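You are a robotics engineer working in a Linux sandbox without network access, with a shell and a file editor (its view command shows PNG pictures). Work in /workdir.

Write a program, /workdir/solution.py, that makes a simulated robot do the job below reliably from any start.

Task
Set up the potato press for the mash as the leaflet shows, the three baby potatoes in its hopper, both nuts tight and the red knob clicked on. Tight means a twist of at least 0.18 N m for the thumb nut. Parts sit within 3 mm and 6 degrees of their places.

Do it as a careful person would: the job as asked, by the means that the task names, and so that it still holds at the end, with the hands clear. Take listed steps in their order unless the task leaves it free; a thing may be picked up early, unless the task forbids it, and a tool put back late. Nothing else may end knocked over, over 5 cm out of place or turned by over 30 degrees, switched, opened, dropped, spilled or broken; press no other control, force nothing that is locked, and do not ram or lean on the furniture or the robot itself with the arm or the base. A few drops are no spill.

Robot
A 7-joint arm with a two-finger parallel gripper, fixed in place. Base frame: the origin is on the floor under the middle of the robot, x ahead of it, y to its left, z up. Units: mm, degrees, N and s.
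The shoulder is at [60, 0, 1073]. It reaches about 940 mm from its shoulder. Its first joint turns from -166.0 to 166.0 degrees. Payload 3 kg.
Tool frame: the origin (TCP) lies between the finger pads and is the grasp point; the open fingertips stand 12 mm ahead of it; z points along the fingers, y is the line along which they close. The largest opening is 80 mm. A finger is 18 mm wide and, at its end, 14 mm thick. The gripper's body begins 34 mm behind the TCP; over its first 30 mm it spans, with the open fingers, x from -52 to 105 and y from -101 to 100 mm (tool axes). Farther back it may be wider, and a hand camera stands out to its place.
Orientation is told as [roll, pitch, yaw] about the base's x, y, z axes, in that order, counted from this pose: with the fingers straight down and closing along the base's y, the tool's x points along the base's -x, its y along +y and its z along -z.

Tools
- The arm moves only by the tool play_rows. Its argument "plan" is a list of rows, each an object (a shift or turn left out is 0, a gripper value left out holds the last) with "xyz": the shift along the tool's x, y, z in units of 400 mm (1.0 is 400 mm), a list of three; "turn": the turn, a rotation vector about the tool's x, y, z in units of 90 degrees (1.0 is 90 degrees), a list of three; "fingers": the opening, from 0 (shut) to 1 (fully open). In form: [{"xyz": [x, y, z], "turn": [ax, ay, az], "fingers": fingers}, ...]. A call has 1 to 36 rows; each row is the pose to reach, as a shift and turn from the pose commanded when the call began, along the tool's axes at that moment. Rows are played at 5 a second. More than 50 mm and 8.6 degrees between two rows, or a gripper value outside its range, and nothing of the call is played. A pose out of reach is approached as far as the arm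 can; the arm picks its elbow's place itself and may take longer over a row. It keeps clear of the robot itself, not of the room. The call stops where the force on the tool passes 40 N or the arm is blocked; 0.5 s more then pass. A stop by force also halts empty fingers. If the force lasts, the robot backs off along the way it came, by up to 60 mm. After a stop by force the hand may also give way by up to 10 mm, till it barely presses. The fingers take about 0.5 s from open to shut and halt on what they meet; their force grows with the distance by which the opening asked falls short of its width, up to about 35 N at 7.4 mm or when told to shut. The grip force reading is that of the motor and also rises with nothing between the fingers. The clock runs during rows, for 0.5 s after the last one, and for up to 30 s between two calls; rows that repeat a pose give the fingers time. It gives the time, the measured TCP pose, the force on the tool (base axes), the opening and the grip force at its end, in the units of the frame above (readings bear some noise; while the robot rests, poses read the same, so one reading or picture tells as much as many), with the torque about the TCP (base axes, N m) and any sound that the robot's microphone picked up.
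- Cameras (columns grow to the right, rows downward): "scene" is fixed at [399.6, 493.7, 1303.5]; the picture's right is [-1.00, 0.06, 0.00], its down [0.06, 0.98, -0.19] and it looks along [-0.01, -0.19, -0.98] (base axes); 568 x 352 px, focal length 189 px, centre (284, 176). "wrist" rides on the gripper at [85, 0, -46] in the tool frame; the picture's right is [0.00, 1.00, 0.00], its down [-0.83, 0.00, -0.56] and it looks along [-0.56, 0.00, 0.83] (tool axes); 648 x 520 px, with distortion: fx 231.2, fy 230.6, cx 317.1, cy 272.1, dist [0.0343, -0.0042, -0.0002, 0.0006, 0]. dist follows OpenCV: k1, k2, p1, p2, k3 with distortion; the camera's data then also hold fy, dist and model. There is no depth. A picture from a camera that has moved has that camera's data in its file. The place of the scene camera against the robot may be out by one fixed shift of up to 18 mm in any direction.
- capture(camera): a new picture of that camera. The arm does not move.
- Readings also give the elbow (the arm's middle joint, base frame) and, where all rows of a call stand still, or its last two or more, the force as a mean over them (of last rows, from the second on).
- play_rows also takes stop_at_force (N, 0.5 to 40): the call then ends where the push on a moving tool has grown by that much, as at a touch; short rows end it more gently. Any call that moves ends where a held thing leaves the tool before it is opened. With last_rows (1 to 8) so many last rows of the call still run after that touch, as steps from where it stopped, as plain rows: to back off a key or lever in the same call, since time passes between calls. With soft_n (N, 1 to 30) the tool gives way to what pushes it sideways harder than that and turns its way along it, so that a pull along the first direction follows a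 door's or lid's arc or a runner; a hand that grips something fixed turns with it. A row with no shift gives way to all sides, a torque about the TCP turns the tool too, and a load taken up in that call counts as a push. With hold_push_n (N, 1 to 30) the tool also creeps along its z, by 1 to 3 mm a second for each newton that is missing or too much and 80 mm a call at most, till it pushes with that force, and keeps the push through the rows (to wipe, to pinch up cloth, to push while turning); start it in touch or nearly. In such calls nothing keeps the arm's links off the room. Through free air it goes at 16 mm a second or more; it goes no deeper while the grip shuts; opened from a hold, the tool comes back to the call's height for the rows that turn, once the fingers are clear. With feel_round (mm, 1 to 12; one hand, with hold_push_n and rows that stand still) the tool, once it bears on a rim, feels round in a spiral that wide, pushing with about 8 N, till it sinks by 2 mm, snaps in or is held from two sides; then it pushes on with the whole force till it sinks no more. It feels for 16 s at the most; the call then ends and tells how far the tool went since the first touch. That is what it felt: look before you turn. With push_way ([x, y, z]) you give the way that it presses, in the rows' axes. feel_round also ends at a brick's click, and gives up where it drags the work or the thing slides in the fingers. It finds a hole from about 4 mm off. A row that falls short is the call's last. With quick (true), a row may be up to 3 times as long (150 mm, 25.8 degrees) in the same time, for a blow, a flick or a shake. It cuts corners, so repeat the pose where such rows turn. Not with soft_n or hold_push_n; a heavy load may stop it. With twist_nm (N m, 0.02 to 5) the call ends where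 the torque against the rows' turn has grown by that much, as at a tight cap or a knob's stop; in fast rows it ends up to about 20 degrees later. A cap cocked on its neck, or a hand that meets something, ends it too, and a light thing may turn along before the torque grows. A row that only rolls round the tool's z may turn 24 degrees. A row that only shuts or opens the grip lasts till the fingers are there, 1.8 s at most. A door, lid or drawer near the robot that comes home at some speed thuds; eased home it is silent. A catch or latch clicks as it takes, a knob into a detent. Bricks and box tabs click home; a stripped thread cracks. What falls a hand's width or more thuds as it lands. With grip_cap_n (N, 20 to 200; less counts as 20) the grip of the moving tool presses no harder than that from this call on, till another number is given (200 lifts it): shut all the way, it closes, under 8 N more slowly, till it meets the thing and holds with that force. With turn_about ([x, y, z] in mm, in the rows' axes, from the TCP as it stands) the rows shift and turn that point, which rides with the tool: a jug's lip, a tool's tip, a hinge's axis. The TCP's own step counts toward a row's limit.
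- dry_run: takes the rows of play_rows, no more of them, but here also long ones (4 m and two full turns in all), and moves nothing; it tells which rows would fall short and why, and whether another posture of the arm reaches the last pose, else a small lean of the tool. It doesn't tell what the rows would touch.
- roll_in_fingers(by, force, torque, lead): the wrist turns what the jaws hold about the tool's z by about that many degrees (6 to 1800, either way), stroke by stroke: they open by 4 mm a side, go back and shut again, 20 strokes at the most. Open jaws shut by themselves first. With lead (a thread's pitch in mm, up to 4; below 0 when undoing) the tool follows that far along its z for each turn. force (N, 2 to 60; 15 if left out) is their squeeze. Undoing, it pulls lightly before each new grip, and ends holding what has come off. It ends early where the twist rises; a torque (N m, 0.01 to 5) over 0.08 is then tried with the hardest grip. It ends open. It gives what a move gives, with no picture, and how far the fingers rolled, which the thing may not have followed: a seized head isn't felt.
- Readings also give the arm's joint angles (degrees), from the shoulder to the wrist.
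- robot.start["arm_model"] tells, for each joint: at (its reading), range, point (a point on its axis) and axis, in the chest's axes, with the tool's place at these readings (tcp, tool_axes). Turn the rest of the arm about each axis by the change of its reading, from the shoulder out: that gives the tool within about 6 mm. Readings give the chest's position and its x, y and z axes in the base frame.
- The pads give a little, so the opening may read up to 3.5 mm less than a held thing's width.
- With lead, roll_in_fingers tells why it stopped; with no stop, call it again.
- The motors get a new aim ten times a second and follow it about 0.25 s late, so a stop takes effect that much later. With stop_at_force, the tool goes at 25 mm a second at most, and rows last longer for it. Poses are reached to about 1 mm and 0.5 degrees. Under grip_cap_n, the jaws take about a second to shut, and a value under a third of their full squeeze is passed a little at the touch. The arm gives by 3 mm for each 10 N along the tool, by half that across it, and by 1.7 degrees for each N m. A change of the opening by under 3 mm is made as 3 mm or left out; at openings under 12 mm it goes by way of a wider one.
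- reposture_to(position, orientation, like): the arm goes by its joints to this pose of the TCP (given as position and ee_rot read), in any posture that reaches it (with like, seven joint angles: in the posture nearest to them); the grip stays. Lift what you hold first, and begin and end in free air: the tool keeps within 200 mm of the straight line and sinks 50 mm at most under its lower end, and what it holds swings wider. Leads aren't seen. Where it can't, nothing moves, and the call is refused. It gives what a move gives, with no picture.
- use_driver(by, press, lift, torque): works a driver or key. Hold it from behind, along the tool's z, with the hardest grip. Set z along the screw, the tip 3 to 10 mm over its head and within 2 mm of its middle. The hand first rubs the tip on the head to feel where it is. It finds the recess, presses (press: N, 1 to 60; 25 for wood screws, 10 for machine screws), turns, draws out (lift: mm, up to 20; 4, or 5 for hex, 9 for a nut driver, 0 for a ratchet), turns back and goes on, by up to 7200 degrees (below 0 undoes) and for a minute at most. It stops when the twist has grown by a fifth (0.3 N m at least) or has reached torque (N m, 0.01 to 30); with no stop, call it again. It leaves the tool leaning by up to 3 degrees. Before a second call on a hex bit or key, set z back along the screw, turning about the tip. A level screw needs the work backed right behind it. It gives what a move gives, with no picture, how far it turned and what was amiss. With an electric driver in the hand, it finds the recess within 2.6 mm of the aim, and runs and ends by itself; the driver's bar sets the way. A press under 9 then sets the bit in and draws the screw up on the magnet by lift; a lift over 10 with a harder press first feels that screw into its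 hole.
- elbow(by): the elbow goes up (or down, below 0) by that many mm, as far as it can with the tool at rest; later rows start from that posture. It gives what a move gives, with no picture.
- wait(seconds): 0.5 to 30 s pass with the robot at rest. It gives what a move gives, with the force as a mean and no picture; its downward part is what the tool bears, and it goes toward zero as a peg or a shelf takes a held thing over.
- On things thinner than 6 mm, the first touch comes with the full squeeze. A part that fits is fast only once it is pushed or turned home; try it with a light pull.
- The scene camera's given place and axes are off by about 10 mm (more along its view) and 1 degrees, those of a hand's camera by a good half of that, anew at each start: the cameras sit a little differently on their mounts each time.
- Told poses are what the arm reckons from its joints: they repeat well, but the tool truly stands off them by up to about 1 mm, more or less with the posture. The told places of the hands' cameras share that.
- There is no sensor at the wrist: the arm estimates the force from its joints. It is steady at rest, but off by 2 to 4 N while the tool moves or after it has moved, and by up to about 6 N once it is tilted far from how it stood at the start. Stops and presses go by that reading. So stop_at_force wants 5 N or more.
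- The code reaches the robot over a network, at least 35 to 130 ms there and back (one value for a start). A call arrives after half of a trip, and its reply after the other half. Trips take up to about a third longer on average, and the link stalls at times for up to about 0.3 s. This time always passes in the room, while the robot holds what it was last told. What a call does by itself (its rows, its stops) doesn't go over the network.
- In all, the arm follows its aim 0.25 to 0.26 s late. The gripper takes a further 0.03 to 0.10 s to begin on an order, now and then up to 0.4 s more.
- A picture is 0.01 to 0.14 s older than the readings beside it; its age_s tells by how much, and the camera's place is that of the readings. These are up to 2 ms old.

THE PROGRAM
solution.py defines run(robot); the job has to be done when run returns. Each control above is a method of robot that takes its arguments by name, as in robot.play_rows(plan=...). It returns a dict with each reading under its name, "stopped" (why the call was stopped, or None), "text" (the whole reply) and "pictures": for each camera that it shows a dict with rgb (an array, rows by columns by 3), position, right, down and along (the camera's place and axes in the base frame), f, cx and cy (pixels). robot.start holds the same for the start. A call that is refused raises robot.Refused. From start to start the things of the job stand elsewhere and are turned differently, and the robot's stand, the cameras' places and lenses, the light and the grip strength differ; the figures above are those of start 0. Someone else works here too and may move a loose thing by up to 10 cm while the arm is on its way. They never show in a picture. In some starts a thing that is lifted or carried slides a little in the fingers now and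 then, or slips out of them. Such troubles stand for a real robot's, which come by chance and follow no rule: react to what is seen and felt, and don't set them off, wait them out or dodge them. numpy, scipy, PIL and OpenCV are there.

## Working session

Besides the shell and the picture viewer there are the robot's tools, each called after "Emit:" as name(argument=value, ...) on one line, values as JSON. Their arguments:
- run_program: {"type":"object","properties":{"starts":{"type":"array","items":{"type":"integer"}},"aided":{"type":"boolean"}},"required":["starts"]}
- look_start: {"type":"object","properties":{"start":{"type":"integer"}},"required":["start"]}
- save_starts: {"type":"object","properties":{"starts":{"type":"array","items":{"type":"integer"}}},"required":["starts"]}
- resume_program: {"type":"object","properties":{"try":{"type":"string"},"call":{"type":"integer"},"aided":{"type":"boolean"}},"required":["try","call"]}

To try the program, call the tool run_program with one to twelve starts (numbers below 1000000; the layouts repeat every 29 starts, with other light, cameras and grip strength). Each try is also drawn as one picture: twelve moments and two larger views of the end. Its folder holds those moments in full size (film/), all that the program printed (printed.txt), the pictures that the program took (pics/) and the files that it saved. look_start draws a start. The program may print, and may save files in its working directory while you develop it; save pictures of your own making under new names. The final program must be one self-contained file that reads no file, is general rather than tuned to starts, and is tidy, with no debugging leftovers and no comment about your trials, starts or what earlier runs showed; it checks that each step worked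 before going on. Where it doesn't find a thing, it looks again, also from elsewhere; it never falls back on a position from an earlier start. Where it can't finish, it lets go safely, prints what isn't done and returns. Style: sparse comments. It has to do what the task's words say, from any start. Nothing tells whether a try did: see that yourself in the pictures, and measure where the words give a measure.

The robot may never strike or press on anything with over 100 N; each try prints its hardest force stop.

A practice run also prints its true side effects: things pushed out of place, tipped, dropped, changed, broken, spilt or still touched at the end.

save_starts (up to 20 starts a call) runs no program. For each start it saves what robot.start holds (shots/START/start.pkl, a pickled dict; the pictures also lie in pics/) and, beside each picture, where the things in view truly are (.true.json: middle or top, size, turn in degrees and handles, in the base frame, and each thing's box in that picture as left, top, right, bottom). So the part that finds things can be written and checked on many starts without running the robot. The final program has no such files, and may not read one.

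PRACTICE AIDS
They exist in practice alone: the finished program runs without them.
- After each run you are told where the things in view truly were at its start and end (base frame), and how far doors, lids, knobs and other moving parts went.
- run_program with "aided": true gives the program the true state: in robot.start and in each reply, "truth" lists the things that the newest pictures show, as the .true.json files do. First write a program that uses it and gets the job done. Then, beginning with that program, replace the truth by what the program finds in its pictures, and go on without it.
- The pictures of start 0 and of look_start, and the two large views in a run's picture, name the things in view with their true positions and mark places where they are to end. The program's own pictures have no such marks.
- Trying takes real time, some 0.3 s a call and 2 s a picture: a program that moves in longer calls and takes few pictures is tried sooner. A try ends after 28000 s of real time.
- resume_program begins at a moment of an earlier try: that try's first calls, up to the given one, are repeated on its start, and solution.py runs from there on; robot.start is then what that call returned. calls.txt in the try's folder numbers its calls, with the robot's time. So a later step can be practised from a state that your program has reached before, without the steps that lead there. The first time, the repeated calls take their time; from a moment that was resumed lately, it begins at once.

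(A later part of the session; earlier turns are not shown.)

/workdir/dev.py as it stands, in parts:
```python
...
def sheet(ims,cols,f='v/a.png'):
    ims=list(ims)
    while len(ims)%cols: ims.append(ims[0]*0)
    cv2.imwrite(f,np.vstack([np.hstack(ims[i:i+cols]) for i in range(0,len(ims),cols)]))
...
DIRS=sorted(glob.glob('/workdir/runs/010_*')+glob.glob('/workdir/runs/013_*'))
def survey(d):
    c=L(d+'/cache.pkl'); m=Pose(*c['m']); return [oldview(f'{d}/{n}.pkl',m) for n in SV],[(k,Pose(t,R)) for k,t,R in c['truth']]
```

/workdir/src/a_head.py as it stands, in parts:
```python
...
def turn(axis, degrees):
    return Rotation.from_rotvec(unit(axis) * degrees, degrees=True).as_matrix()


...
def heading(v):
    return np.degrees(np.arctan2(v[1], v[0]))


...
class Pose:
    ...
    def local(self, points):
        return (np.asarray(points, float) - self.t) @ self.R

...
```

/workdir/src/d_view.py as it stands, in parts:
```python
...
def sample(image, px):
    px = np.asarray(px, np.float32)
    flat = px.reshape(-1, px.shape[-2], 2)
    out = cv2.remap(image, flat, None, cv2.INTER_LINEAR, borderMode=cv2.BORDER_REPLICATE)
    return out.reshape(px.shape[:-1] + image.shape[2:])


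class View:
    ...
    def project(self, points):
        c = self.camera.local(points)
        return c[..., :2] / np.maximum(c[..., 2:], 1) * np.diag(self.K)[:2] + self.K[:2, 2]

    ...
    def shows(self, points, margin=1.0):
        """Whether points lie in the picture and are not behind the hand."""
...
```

```bash
cd /workdir && ls && wc -l src/*.py && cat src/a_head.py src/b_shapes.py src/c_parts.py
```

```text
base.py
cal0.py
cam.py
dev.py
e1.py
e2.py
e3.py
kin.py
m1.py
m2.py
m3.py
m4.py
mk.sh
mont.py
pics
runs
shots
show.py
solution.py
src
start0
v
   71 src/a_head.py
   84 src/b_shapes.py
   29 src/c_parts.py
  148 src/d_view.py
   36 src/e_calib.py
  368 total
"""Assemble the potato press: find each part with the hand camera, fit it, and check that it sits."""
import itertools
from dataclasses import dataclass, field

import cv2
import numpy as np
from scipy.optimize import least_squares
from scipy.spatial.transform import Rotation

X, Y, Z = np.eye(3)
FINGERS_DOWN = np.diag([-1.0, 1.0, -1.0])


def unit(v):
    v = np.asarray(v, float)
    return v / np.maximum(np.linalg.norm(v, axis=-1, keepdims=True), 1e-9)


def turn(axis, degrees):
    return Rotation.from_rotvec(unit(axis) * degrees, degrees=True).as_matrix()


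def turn_vector(R):
    return Rotation.from_matrix(R).as_rotvec(degrees=True)


def angle(a, b):
    return np.degrees(np.arccos(np.clip(unit(a) @ unit(b), -1, 1)))


def swing(a, b):
    """The least rotation that takes direction a to direction b."""
    axis = np.cross(a, b)
    return turn(axis if np.linalg.norm(axis) > 1e-9 else X, angle(a, b))


def heading(v):
    return np.degrees(np.arctan2(v[1], v[0]))


def wrap(degrees):
    return (degrees + 180) % 360 - 180


class Pose:
    def __init__(self, t=(0, 0, 0), R=np.eye(3)):
        self.t, self.R = np.array(t, float), np.array(R, float)

    def __call__(self, points):
        return np.asarray(points, float) @ self.R.T + self.t

    def __matmul__(self, other):
        return Pose(self(other.t), self.R @ other.R)

    def local(self, points):
        return (np.asarray(points, float) - self.t) @ self.R

    def inverse(self):
        return Pose(-self.t @ self.R, self.R.T)

    def shifted(self, by):
        return Pose(self.t + by, self.R)

    def turned(self, R, about):
        return Pose(about + R @ (self.t - about), R @ self.R)

    @property
    def axis(self):
        return self.R[:, 2]


# ---------------------------------------------------------------- shapes of the parts

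class Solid:
    """A closed (radius, height) outline swept round z; with `box`, a block of those half sides."""

    def __init__(self, outline, at=(0, 0), box=None):
        self.outline, self.at, self.box = np.array(outline, float), np.array([*at, 0.0]), box
        self.low, self.high = self.outline[:, 1].min(), self.outline[:, 1].max()
        size = ((self.outline.max(0) - [0, self.low]) * 4 + 3).astype(int)
        self.section = np.zeros(size[::-1], np.uint8)
        cv2.fillPoly(self.section, [np.round((self.outline - [0, self.low]) * 4).astype(np.int32)], 1)

    def holds(self, points):
        x, y, z = np.moveaxis(points - self.at, -1, 0)
        if self.box:
            return (abs(x) < self.box[0]) & (abs(y) < self.box[1]) & (z > self.low) & (z < self.high)
        col = np.minimum(np.hypot(x, y) * 4 + 0.5, self.section.shape[1] - 1).astype(int)
        row = np.clip((z - self.low) * 4 + 0.5, -1, self.section.shape[0] - 1).astype(int)
        return (self.section[row, col] > 0) & (z > self.low)

    def edges(self, spacing):
        """Samples of the mesh edges: point, direction, the normals of both faces, and length."""
        if self.box:
            ring = np.array([[1, 1], [-1, 1], [-1, -1], [1, -1]]) * self.box
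        else:
            count = int(np.clip(self.outline[:, 0].max() * 6.3 / spacing, 24, 72))
            a = np.arange(count) * 2 * np.pi / count
            ring = np.c_[np.cos(a), np.sin(a)]
        grid = np.array([np.c_[ring * r, np.full(len(ring), z)] for r, z in self.outline]) + self.at
        beside, above = np.roll(grid, -1, 1), np.roll(grid, -1, 0)
        face = unit(np.cross(np.roll(above, -1, 1) - grid, above - beside))
        rows = []
        for end, other in ((beside, np.roll(face, 1, 0)), (above, np.roll(face, 1, 1))):
            for p, q, a, b in zip(*(m.reshape(-1, 3) for m in (grid, end, face, other))):
                length = np.linalg.norm(q - p)
                if length > 0.05 and a.any() and b.any():
                    n = max(1, round(length / spacing))
                    rows += [np.r_[p + (q - p) * (k + 0.5) / n, unit(q - p), a, b, length / n] for k in range(n)]
        return np.array(rows)


def tube(inner, outer, low, high, at=(0, 0)):
    return Solid([(inner, low), (outer, low), (outer, high), (inner, high)], at)


def block(half_x, half_y, low, high, at=(0, 0)):
    return Solid([(0, low), (1, low), (1, high), (0, high)], at, (half_x, half_y))


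class Shape:
    """A part's solids, with its origin in the middle of its underside."""

    def __init__(self, solids, colour=None, spacing=3.0, round_=True):
        self.solids, self.colour, self.round = solids, colour, round_
        rows = np.vstack([s.edges(spacing) for s in solids])
        points, a, b = rows[:, :3], rows[:, 6:9], rows[:, 9:12]
        joined = self.holds(points + 0.9 * a - 0.3 * b) | self.holds(points + 0.9 * b - 0.3 * a)
        rows = rows[~joined]
        self.points, self.along, self.face_a, self.face_b = np.split(rows[:, :12], 4, axis=1)
        self.length = rows[:, 12]
        self.outward = unit(self.face_a + self.face_b)
        self.sharp = (self.face_a * self.face_b).sum(1) < 0.45
        self.height = self.points[:, 2].max()
        self.middle = Z * self.height / 2
        self.radius = np.hypot(*self.points[:, :2].T).max()
        self.reach = np.linalg.norm(self.points - self.middle, axis=1).max()
        self.cloud = self.points[np.unique(np.round(self.points / 5), axis=0, return_index=True)[1]]

    def holds(self, points):
        return np.any([s.holds(points) for s in self.solids], axis=0)

    def hides(self, points, eye):
        """Whether the shape stands between these points and the eye (all in its own frame)."""
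        way = unit(eye - points)
        nearest = ((self.middle - points) * way).sum(1)
        miss = np.linalg.norm(points + nearest[:, None] * way - self.middle, axis=1)
        near = np.flatnonzero((miss < self.reach) & (nearest > -self.reach))
        hidden = np.zeros(len(points), bool)
        if len(near):
            steps = np.maximum(nearest[near] - self.reach, 0.8)[:, None] + np.arange(0, 2 * self.reach, 2.0)
            hidden[near] = self.holds(points[near, None] + steps[..., None] * way[near, None]).any(1)
        return hidden


# Sizes in mm. Heights on the stand count from the board.
POST_X, PLATE_TOP, SHOULDER, POST_TOP = 76.0, 13.6, 158.5, 179.0
BOARD_HALF, BOARD_THICK = np.array([400.0, 135.0]), 12.0
ENDS = ((POST_X, 0), (-POST_X, 0))
POST = [(0, PLATE_TOP), (5.5, PLATE_TOP), (5.5, SHOULDER), (2.5, SHOULDER), (2.5, POST_TOP - 0.5), (2, POST_TOP),
        (0, POST_TOP)]

SHAPES = {
    'stand': Shape([block(94.3, 66.7, 0, PLATE_TOP)] + [Solid(POST, at) for at in ENDS], 'green', 4, False),
    'bowl': Shape([Solid([(0, 0), (38, 0), (41, 5), (55.7, 30), (58.6, 47), (55.5, 47), (52.6, 31), (37, 5), (0, 5)])],
                  'white', 5),
    'spacer': Shape([tube(6.4, 10.3, 0, 56)], 'black', 2.5),
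    'cradle': Shape([tube(41.8, 53.8, 0, 10)] + [tube(6.8, 13.3, 0, 10, at) for at in ENDS]
                    + [block(7, 8.5, 0, 10, (x, 0)) for x in (-59, 59)], 'green', 3, False),
    'hopper': Shape([Solid([(36, 0), (40, 0), (40, 8), (46.4, 8), (46.4, 74.2), (44.2, 74.2), (44.2, 12), (36, 12)])],
                    'steel', 4),
    'disc': Shape([Solid([(0, 0), (42, 0), (42, 3), (3.5, 3), (3.5, 25), (0, 25)])], 'holed', 3),
    'potato': Shape([Solid([(16.5 * np.sin(a), 14.5 - 14.5 * np.cos(a)) for a in np.linspace(0, np.pi, 11)])], 'potato', 3),
    'plunger': Shape([Solid([(0, 0), (41.9, 0), (41.9, 8.4), (41, 9.2), (6, 9.2), (6, 90.4), (4.3, 92.1), (0, 92.1)])],
                     'steel', 3),
    'bar': Shape([tube(11.5, 18, 0, 11.6)] + [tube(3.3, 12, 0, 11.6, at) for at in ENDS]
                 + [block(27, 8.8, 0, 11.6, (x, 0)) for x in (-41, 41)], 'green', 3, False),
    'bush': Shape([Solid([(6.5, 0), (9.6, 0), (9.6, 10.5), (15, 10.5), (15, 19), (6.5, 19)])], 'white', 2),
    'nut': Shape([Solid([(3, 0), (7.3, 0), (7.3, 4.4), (13.2, 4.4), (13.2, 14.1), (3, 14.1)])], 'brass', 2),
    'knob': Shape([Solid([(6, 0), (20.4, 0), (20.8, 13.3), (18.9, 19), (14.7, 23), (7, 26), (0, 26.5), (0, 14), (6, 14)])],
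                  'red', 2.5),
}
```

```bash
cd /workdir && cat src/d_view.py src/e_calib.py dev.py base.py e2.py mk.sh
```

```text
# ---------------------------------------------------------------- pictures

def hand_boxes(opening):
    """The hand as boxes (middle, half sides) in the tool frame; the first four are the fingers."""
    boxes = [((0, s * (opening / 2 + y), z), half)
             for y, z, half in ((7, 1, (9, 7, 11)), (16, -22, (10.5, 11, 13))) for s in (1, -1)]
    boxes += [((0, 0, -45), (23, 103, 11)), ((0, 0, -82), (32, 104, 26)), ((-40, 0, -56), (12, 18, 19)),
              ((92, 0, -54), (17, 15, 17)), ((55, 0, -76), (25, 6, 16)), ((0, 0, -150), (46, 88, 45))]
    return np.array(boxes, float)


def sample(image, px):
    px = np.asarray(px, np.float32)
    flat = px.reshape(-1, px.shape[-2], 2)
    out = cv2.remap(image, flat, None, cv2.INTER_LINEAR, borderMode=cv2.BORDER_REPLICATE)
    return out.reshape(px.shape[:-1] + image.shape[2:])


class View:
    """An undistorted picture with the poses of its camera and of the tool."""

    def __init__(self, picture, tool=None, opening=80.0, mount=Pose()):
        self.K = np.array([[picture['f'], 0, picture['cx']], [0, picture.get('fy', picture['f']), picture['cy']], [0, 0, 1]])
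        rgb = np.ascontiguousarray(picture['rgb'])
        self.size = np.array(rgb.shape[1::-1])
        dist = np.array(picture.get('dist', np.zeros(5)), float)
        maps = cv2.initUndistortRectifyMap(self.K, dist, None, self.K, tuple(self.size), cv2.CV_32FC1)
        self.rgb = cv2.remap(rgb, *maps, cv2.INTER_CUBIC, borderMode=cv2.BORDER_REPLICATE)
        self.valid = cv2.remap(np.ones(rgb.shape[:2], np.uint8), *maps, cv2.INTER_NEAREST)
        self.smooth = cv2.GaussianBlur(self.rgb.astype(np.float32), (0, 0), 0.6)
        axes = np.array([picture['right'], picture['down'], picture['along']], float).T
        self.told = Pose(picture['position'], Rotation.from_matrix(axes).as_matrix())
        self.camera, self.tool, self.opening = self.told @ mount, tool, opening
        self.maps = {}

    def project(self, points):
        c = self.camera.local(points)
        return c[..., :2] / np.maximum(c[..., 2:], 1) * np.diag(self.K)[:2] + self.K[:2, 2]

    def rays(self, px):
        px = np.asarray(px, float)
        return unit(np.c_[(px - self.K[:2, 2]) / np.diag(self.K)[:2], np.ones(len(px))] @ self.camera.R.T)

    def on_level(self, px, z):
        rays = self.rays(px)
        return self.camera.t + rays * ((z - self.camera.t[2]) / np.minimum(rays[:, 2:], -1e-3))

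    def slope(self, points):
        """Pixels moved for each mm of a point, as 2 x 3 matrices."""
        c = self.camera.local(points)
        rows = self.camera.R.T[None, :2] - (c[:, :2] / c[:, 2:])[..., None] * self.camera.axis
        return rows * self.K[0, 0] / c[:, 2, None, None]

    def shows(self, points, margin=1.0):
        """Whether points lie in the picture and are not behind the hand."""
        px = self.project(points)
        seen = ((px > 3) & (px < self.size - 4)).all(1)
        seen[seen] = self.valid[tuple(px[seen, ::-1].astype(int).T)] > 0
        if self.tool is not None:
            eye, boxes = self.tool.local(self.camera.t), hand_boxes(self.opening)[:5]
            way = self.tool.local(points)[:, None] - eye + 1e-6
            a, b = ((boxes[:, 0] + s * (boxes[:, 1] + margin) - eye) / way for s in (-1, 1))
            enter, leave = np.minimum(a, b).max(2), np.maximum(a, b).min(2)
            seen &= ~((enter < leave) & (enter < 1) & (leave > 0)).any(1)
        return seen


class Outline:
    """The visible edges and some visible surface points of a shape in one view."""

    def __init__(self, shape, pose, view, others=(), most=240):
        eye = pose.local(view.camera.t)
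        way = unit(eye - shape.points)
        a, b = (shape.face_a * way).sum(1), (shape.face_b * way).sum(1)
        rim = (a > 0) != (b > 0)

        def visible(chosen, most):
            chosen = np.flatnonzero(chosen)
            if len(chosen) > most:
                chosen = np.random.default_rng(0).choice(chosen, most, replace=False)
            chosen = chosen[~shape.hides(shape.points[chosen] + 0.6 * shape.outward[chosen], eye)]
            own = len(chosen)
            chosen = chosen[view.shows(pose(shape.points[chosen]))]
            for other, where in others:
                chosen = chosen[~other.hides(where.local(pose(shape.points[chosen])), where.local(view.camera.t))]
            return chosen, len(chosen) / max(own, 1)

        edge, self.share = visible(rim | (shape.sharp & (a > 0) & (b > 0)), most)
        self.view, self.points, self.along = view, shape.points[edge], shape.along[edge]
        self.weight = np.where(rim[edge], 1.0, 0.4) * shape.length[edge] / shape.length.mean()
        self.surface = shape.points[visible(~shape.sharp & (np.minimum(a, b) > 0.35), most // 2)[0]]

    def placed(self, pose):
        """Edge points in space and in the picture, their normals there, and the pixel slopes."""
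        points = pose(self.points)
        slope = self.view.slope(points)
        along = unit(np.einsum('nij,nj->ni', slope, self.along @ pose.R.T))
        return points, self.view.project(points), along[:, ::-1] * [1, -1], slope


def nearest_edges(view, px, normal, reach):
    """Offset along each normal of the likeliest edge within reach, and its strength from 0 to 1."""
    steps = np.arange(-reach - 1, reach + 1.01, 0.5)
    line = px[:, None] + steps[:, None] * normal[:, None]
    side = (normal[:, ::-1] * [1, -1])[:, None]
    colours = sum(sample(view.smooth, line + k * side) for k in (-1, 0, 1)) / 3
    change = colours[:, 2:] - colours[:, :-2]
    level = colours[:, 1:-1].mean(2)
    tint = change - change.mean(2, keepdims=True)
    rise = np.sqrt(change.mean(2) ** 2 + 4 * (tint ** 2).mean(2))
    left, mid, right = rise[:, :-2], rise[:, 1:-1], rise[:, 2:]
    offset = steps[2:-2] + 0.25 * (left - right) / np.minimum(left - 2 * mid + right, -1e-6)
    contrast = (mid / (1.5 + 0.04 * level[:, 1:-1])) ** 2
    strength = np.where((mid >= left) & (mid > right), contrast / (1 + contrast), 0)
    best = (strength * contrast ** 0.2 * np.exp(-(steps[2:-2] / reach) ** 2 * 1.5)).argmax(1)
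    rows = np.arange(len(px))
    return np.clip(offset[rows, best], -reach, reach), strength[rows, best]


def refine(shape, pose, views, slack, others=(), reaches=(4, 3, 2, 2), frame=np.eye(3), prior=None, pivot=None):
    """Fit a pose to the edges in the views; slack is its play (mm, degrees) along and about frame's axes."""
    prior = prior or pose
    pivot = shape.middle if pivot is None else pivot
    stiffness = np.diag(1 / np.asarray(slack, float)) @ np.kron(np.eye(2), frame.T)
    for reach in reaches:
        rows = []
        for view in views:
            outline = Outline(shape, pose, view, others)
            if len(outline.points) > 5:
                points, px, normal, slope = outline.placed(pose)
                offset, strength = nearest_edges(view, px, normal, reach)
                shift = np.einsum('ni,nij->nj', normal, slope)
                spin = np.cross(points - pose(pivot), shift) * np.pi / 180
                rows.append(np.c_[shift, spin, offset, strength * outline.weight])
        if not rows:
            break
        rows = np.vstack(rows)
        J, offset, weight = rows[:, :6], rows[:, 6], rows[:, 7]
        drift = np.r_[pose(pivot) - prior(pivot), turn_vector(pose.R @ prior.R.T)]
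        step = np.zeros(6)
        for scale in reach * np.array([0.6, 0.4, 0.3, 0.25, 0.25]):
            w = weight / (1 + ((offset - J @ step) / scale) ** 2) ** 2
            step = np.linalg.solve(J.T * w @ J + stiffness.T @ stiffness,
                                   J.T * w @ offset - stiffness.T @ stiffness @ drift)
        pose = pose.turned(turn(step[3:], np.linalg.norm(step[3:])), pose(pivot)).shifted(step[:3])
    return pose


def calibrate(views):
    """The hand camera's true pose against its told one, from features matched between views."""
    sift = cv2.SIFT_create(2000, contrastThreshold=0.015, enable_precise_upscale=True)
    found = []
    for view in views:
        grey = cv2.createCLAHE(2.0, (6, 6)).apply(cv2.cvtColor(view.rgb, cv2.COLOR_RGB2GRAY))
        keys, looks = sift.detectAndCompute(grey, None)
        rays = view.rays([k.pt for k in keys])
        free = view.shows(view.camera.t + 300 * rays, margin=8)
        found.append((rays[free] @ view.camera.R, np.sqrt(looks / looks.sum(1, keepdims=True))[free]))
    pairs = []
    for (i, (rays_i, looks_i)), (j, (rays_j, looks_j)) in itertools.combinations(enumerate(found), 2):
        gap = np.sqrt(np.maximum(2 - 2 * looks_i @ looks_j.T, 0))
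        rows, (best, second) = np.arange(len(gap)), np.argpartition(gap, 1, axis=1)[:, :2].T
        sure = (gap[rows, best] < 0.8 * gap[rows, second]) & (gap.argmin(0)[best] == rows)
        pairs.append(np.c_[np.tile([i, j], (sure.sum(), 1)), rays_i[sure], rays_j[best[sure]]])
    pairs = np.vstack(pairs)
    i, j = pairs[:, :2].astype(int).T

    def mount(x):
        return Pose(x[:3], turn(x[3:], np.linalg.norm(x[3:])))

    def misses(x):
        cameras = [view.told @ mount(x) for view in views]
        t, R = np.array([c.t for c in cameras]), np.array([c.R for c in cameras])
        a, b = np.einsum('nij,nj->ni', R[i], pairs[:, 2:5]), np.einsum('nij,nj->ni', R[j], pairs[:, 5:])
        across_a, across_b = np.cross(t[j] - t[i], a), np.cross(t[j] - t[i], b)
        return views[0].K[0, 0] * (across_a * b).sum(1) / np.sqrt((across_a ** 2 + across_b ** 2).sum(1) + 1e-9)

    x = np.zeros(6)
    for scale in (4, 2, 1, 0.4):
        x = least_squares(lambda x: np.r_[misses(x), x / [30, 30, 30, 3, 3, 3]], x, loss='cauchy', f_scale=scale,
                          x_scale=[5, 5, 5, 1, 1, 1]).x
    return mount(x), int((abs(misses(x)) < 0.7).sum())


import glob,pickle,sys,time,os
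exec(''.join(open(f).read() for f in sorted(glob.glob('/workdir/src/*.py'))))
np.set_printoptions(suppress=True,precision=2,linewidth=200)
def L(f): return pickle.load(open(f,'rb'))
def mount(x): return Pose(x[:3],Rotation.from_rotvec(x[3:6],degrees=True).as_matrix())
def oldview(f,m=Pose()):
    d=L(f); v=View(d['pic'],Pose(d['p'],d['R']),80,m); v.truth=d['truth']; return v
def overlay(v,items,centre=None,half=60,size=480,label=''):
    c=v.project(centre if centre is not None else items[0][1](items[0][0].middle)); k=size/(2*half)
    M=np.array([[k,0,size/2-k*c[0]],[0,k,size/2-k*c[1]]])
    im=cv2.warpAffine(np.ascontiguousarray(v.rgb[...,::-1]),M,(size,size),flags=cv2.INTER_CUBIC)
    im=(255*(im/255.)**0.75).astype(np.uint8)
    for sh,po in items:
        o=Outline(sh,po,v,most=2000)
        for q,w in zip(v.project(po(o.points))@M[:,:2].T+M[:,2],o.weight): cv2.circle(im,tuple((q*8).astype(int)),8,(255,0,255),-1,cv2.LINE_AA,3)
    cv2.putText(im,label,(4,16),0,0.5,(0,255,255),1); return im
def sheet(ims,cols,f='v/a.png'):
    ims=list(ims)
    while len(ims)%cols: ims.append(ims[0]*0)
    cv2.imwrite(f,np.vstack([np.hstack(ims[i:i+cols]) for i in range(0,len(ims),cols)]))
NAMES={'catch bowl':'bowl','black spacer':'spacer','hopper cradle':'cradle','steel hopper':'hopper','ricing disc':'disc','boiled baby potato':'potato','plunger':'plunger','cross bar':'bar','guide bush':'bush','thumb nut':'nut','palm knob':'knob','press stand':'stand'}
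SV='s0 s1 s2 s3 s4 c0 c1 c2 c3 c4 c5'.split()
DIRS=sorted(glob.glob('/workdir/runs/010_*')+glob.glob('/workdir/runs/013_*'))
def survey(d):
    c=L(d+'/cache.pkl'); m=Pose(*c['m']); return [oldview(f'{d}/{n}.pkl',m) for n in SV],[(k,Pose(t,R)) for k,t,R in c['truth']]
import numpy as np, cv2, pickle
from scipy.spatial.transform import Rotation as Rot
R0=np.diag([-1.,1,-1])
def rot_of(e): return Rot.from_euler('xyz',e,degrees=True).as_matrix()@R0
def down(yaw,tilt=0.):
    return Rot.from_euler('z',yaw,degrees=True).as_matrix()@Rot.from_euler('y',tilt,degrees=True).as_matrix()@R0
class Arm:
    def __init__(s,robot):
        s.r=robot; s.n=0; s.take(robot.start)
    def take(s,d):
        s.d=d; s.p=np.array(d['position'],float); s.R=rot_of(d['ee_rot']); return d
    def go(s,p,R=None,fingers=None,step=40.,astep=8.,hold=0,**kw):
        R=s.R if R is None else R
        dp=s.R.T@(np.array(p,float)-s.p); rv=Rot.from_matrix(s.R.T@R).as_rotvec(degrees=True)
        n=int(max(1,np.ceil(np.linalg.norm(dp)/step),np.ceil(np.linalg.norm(rv)/astep)))
        if n+hold>36:
            k=30/n
            s.go(s.p+s.R@dp*k,s.R@Rot.from_rotvec(rv*k,degrees=True).as_matrix(),fingers,step,astep,**kw)
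            return s.go(p,R,fingers,step,astep,hold,**kw)
        rows=[]
        for i in list(range(1,n+1))+[n]*hold:
            r={'xyz':list(dp*i/n/400),'turn':list(rv*i/n/90)}
            if fingers is not None: r['fingers']=fingers/80
            rows.append(r)
        return s.take(s.r.play_rows(plan=rows,**kw))
    def snap(s,name,cam='wrist'):
        d=s.r.capture(camera=cam)
        pic=d['pictures'][cam]
        pickle.dump({'pic':pic,'p':s.p,'R':s.R,'truth':d.get('truth')},open(name+'.pkl','wb'))
        return pic
def run(robot):
    a=Arm(robot)
    T={t['name']:t for t in robot.start['truth']}
    y=T['cross bar']['yaw']; u=np.array([np.cos(np.radians(y)),np.sin(np.radians(y)),0]); z=np.array([0,0,1.]); v=np.cross(z,u)
    S=np.array(T['steel hopper']['centre'])+194.5*u-70*v; S[2]=792
    def P(a_,b_,c_): return S+a_*u+b_*v+c_*z
    def look(T,dist,yaw,tilt):
        R=down(yaw,tilt); cam=np.array(T,float)-dist*(R@np.array([-.5619,0,.8273]))
        return cam-R@np.array([85,0,-46.]),R
    for i,uu in enumerate((330,165,0,-165,-330)):
        a.go(P(uu,-50,260),down(y+90),hold=2); a.snap('s%d'%i)
    for i,(dy,tl,T_,dist) in enumerate([(-70,0,P(0,0,60),330),(0,-22,P(0,0,130),260),(0,22,P(0,-40,60),290),(80,0,P(0,-20,60),330),(170,0,P(0,-60,60),330),(170,25,P(0,-20,60),290)]):
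        p,R=look(T_,dist,y+90+dy,tl)
        if i==4: a.go((a.p+p)/2,down(y+90+125))
        d=a.go(p,R,hold=2); a.snap('c%d'%i)
        if any('reach' in k for k in d): print(i,'short')
#!/bin/bash
cat base.py $1 > solution.py
```

View /workdir/start0/pics/000_scene.png

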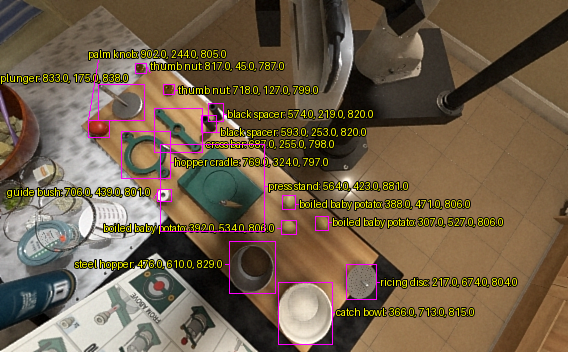

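```bash
cd /workdir && cat > t1.py <<'E'
from dev import *
V,T=survey(DIRS[0]); print(DIRS)
sheet([cv2.resize(v.rgb[...,::-1],None,fx=.75,fy=.75) for v in V],4)
for k,p in T: print(k,p.t,p.axis)
print(V[0].truth[0])
E
python t1.py
```

```text
['/workdir/runs/010_start15', '/workdir/runs/010_start2', '/workdir/runs/010_start3', '/workdir/runs/013_start33', '/workdir/runs/013_start34', '/workdir/runs/013_start35', '/workdir/runs/013_start40', '/workdir/runs/013_start42', '/workdir/runs/013_start43', '/workdir/runs/013_start50', '/workdir/runs/013_start52', '/workdir/runs/013_start54', '/workdir/runs/013_start55', '/workdir/runs/013_start57', '/workdir/runs/013_start58']
bowl [173.38 768.45 791.42] [-0.22  0.21  0.95]
spacer [450.46 253.41 791.92] [-0.01  0.    1.  ]
spacer [688.56  47.67 779.84] [-0.01  0.01  1.  ]
cradle [626.8  323.97 791.68] [0.01 0.   1.  ]
hopper [333.68 609.86 792.02] [0. 0. 1.]
disc [ 63.   652.09 792.79] [ 0.01 -0.    1.  ]
potato [164.83 527.62 792.27] [0.03 0.01 1.  ]
potato [249.06 534.52 790.94] [0.01 0.01 1.  ]
potato [245.17 470.6  792.28] [0.01 0.01 1.  ]
plunger [690.18 175.97 791.74] [ 0. -0.  1.]
bar [544.44 255.85 791.89] [-0.04 -0.04  1.  ]
bush [640.26   8.24 779.4 ] [-0.01  0.01  1.  ]
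nut [388.95 264.22 791.57] [-0.01 -0.01  1.  ]
nut [787.69 154.4  779.06] [ 0.05 -0.01  1.  ]
knob [759.04 244.03 791.85] [-0.01  0.01  1.  ]
stand [421.9  422.8  790.79] [0. 0. 1.]
{'name': 'catch bowl', 'centre': [168.0, 773.0, 814.0], 'size': [118.0, 115.0, 47.0], 'yaw': -34.0, 'tilt': 19, 'foot_top_z': [770.0, 858.0]}
```

View /workdir/v/a.png

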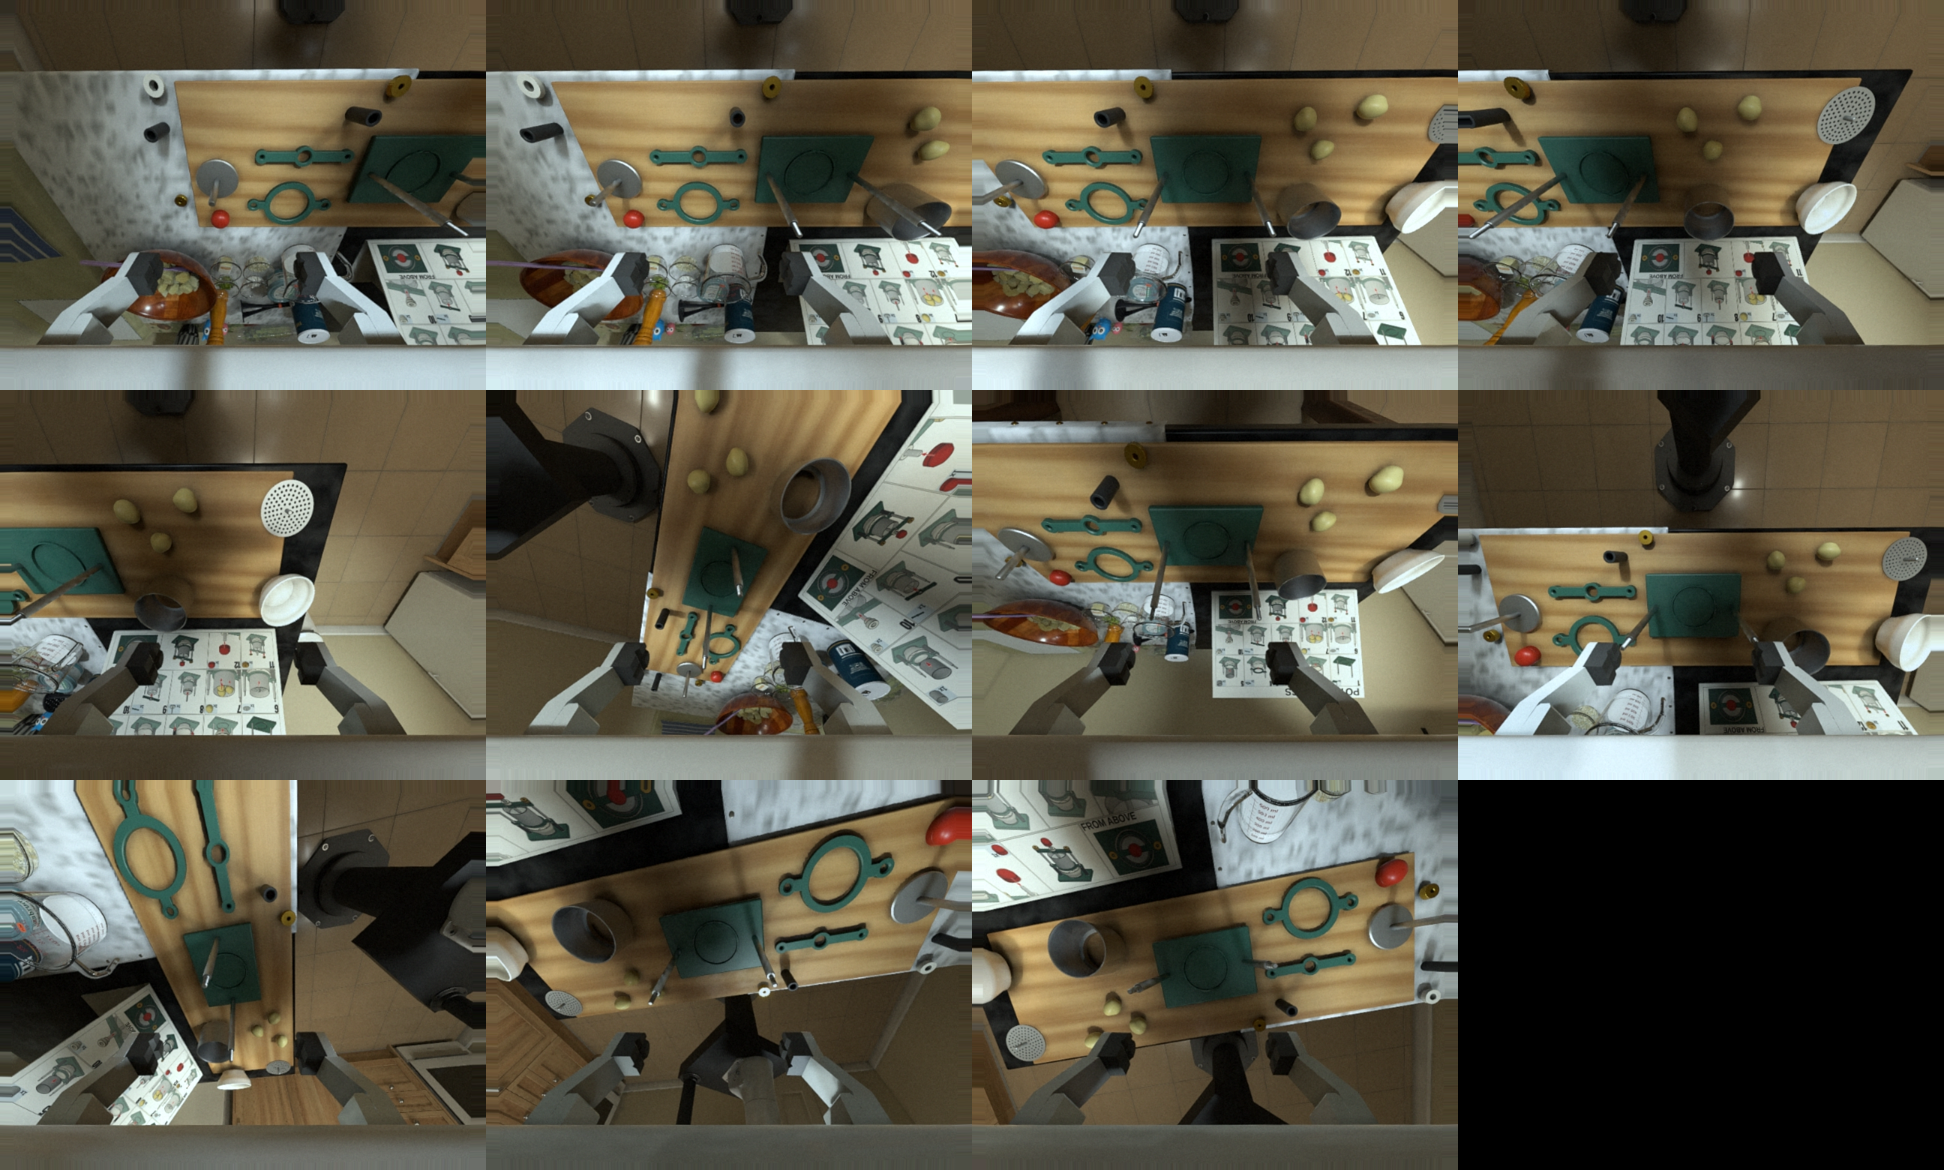

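```bash
cd /workdir && cat > t1.py <<'E'
from dev import *
ims=[]
for d in (DIRS[0],DIRS[4],DIRS[9]):
    V,T=survey(d); S=dict(T)['stand']
    yaw=round(heading(S.R[:,0])/45)*45; F=Pose([S.t[0],S.t[1],792],turn(Z,yaw))
    u,v=np.meshgrid(np.arange(-560,560,1.),np.arange(300,-200,-1.))
    P=F(np.dstack([u,v,0*u])).reshape(-1,3); st=[]
    for w in V:
        c=sample(w.smooth,w.project(P).reshape(*u.shape,2)); ok=w.shows(P[::1]).reshape(u.shape)&(w.camera.local(P)[:,2]>50).reshape(u.shape)
        c[~ok]=np.nan; st.append(c)
    im=np.nan_to_num(np.nanmedian(st,0)).astype(np.uint8)
    hsv=cv2.cvtColor(im,cv2.COLOR_RGB2HSV); m=((hsv[...,1]>70)&(hsv[...,0]>8)&(hsv[...,0]<24)&(hsv[...,2]>70))
    print(d,yaw,np.flatnonzero(m[170:430].mean(0)>.3)[[0,-1]]-560,300-np.flatnonzero(m[140:445,200:900].mean(1)>.4)[[0,-1]]-140)
    im=np.ascontiguousarray(im[...,::-1])
    for x in range(-500,501,100): cv2.putText(im,str(x),(x+545,492),0,.4,(0,255,255)); cv2.line(im,(x+560,470),(x+560,480),(0,255,255))
    for y in range(-100,300,50): cv2.putText(im,str(y),(0,303-y),0,.4,(0,255,255)); cv2.line(im,(30,300-y),(40,300-y),(0,255,255))
    ims.append(im)
sheet(ims,1)
E
python t1.py 2>&1 | grep -v -i warn
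```

```text
  im=np.nan_to_num(np.nanmedian(st,0)).astype(np.uint8)
/workdir/runs/010_start15 -45 [-560  416] [ 141 -144]
/workdir/runs/013_start34 -45 [-560  418] [ 143 -144]
/workdir/runs/013_start50 -45 [-560  416] [ 143 -144]
```

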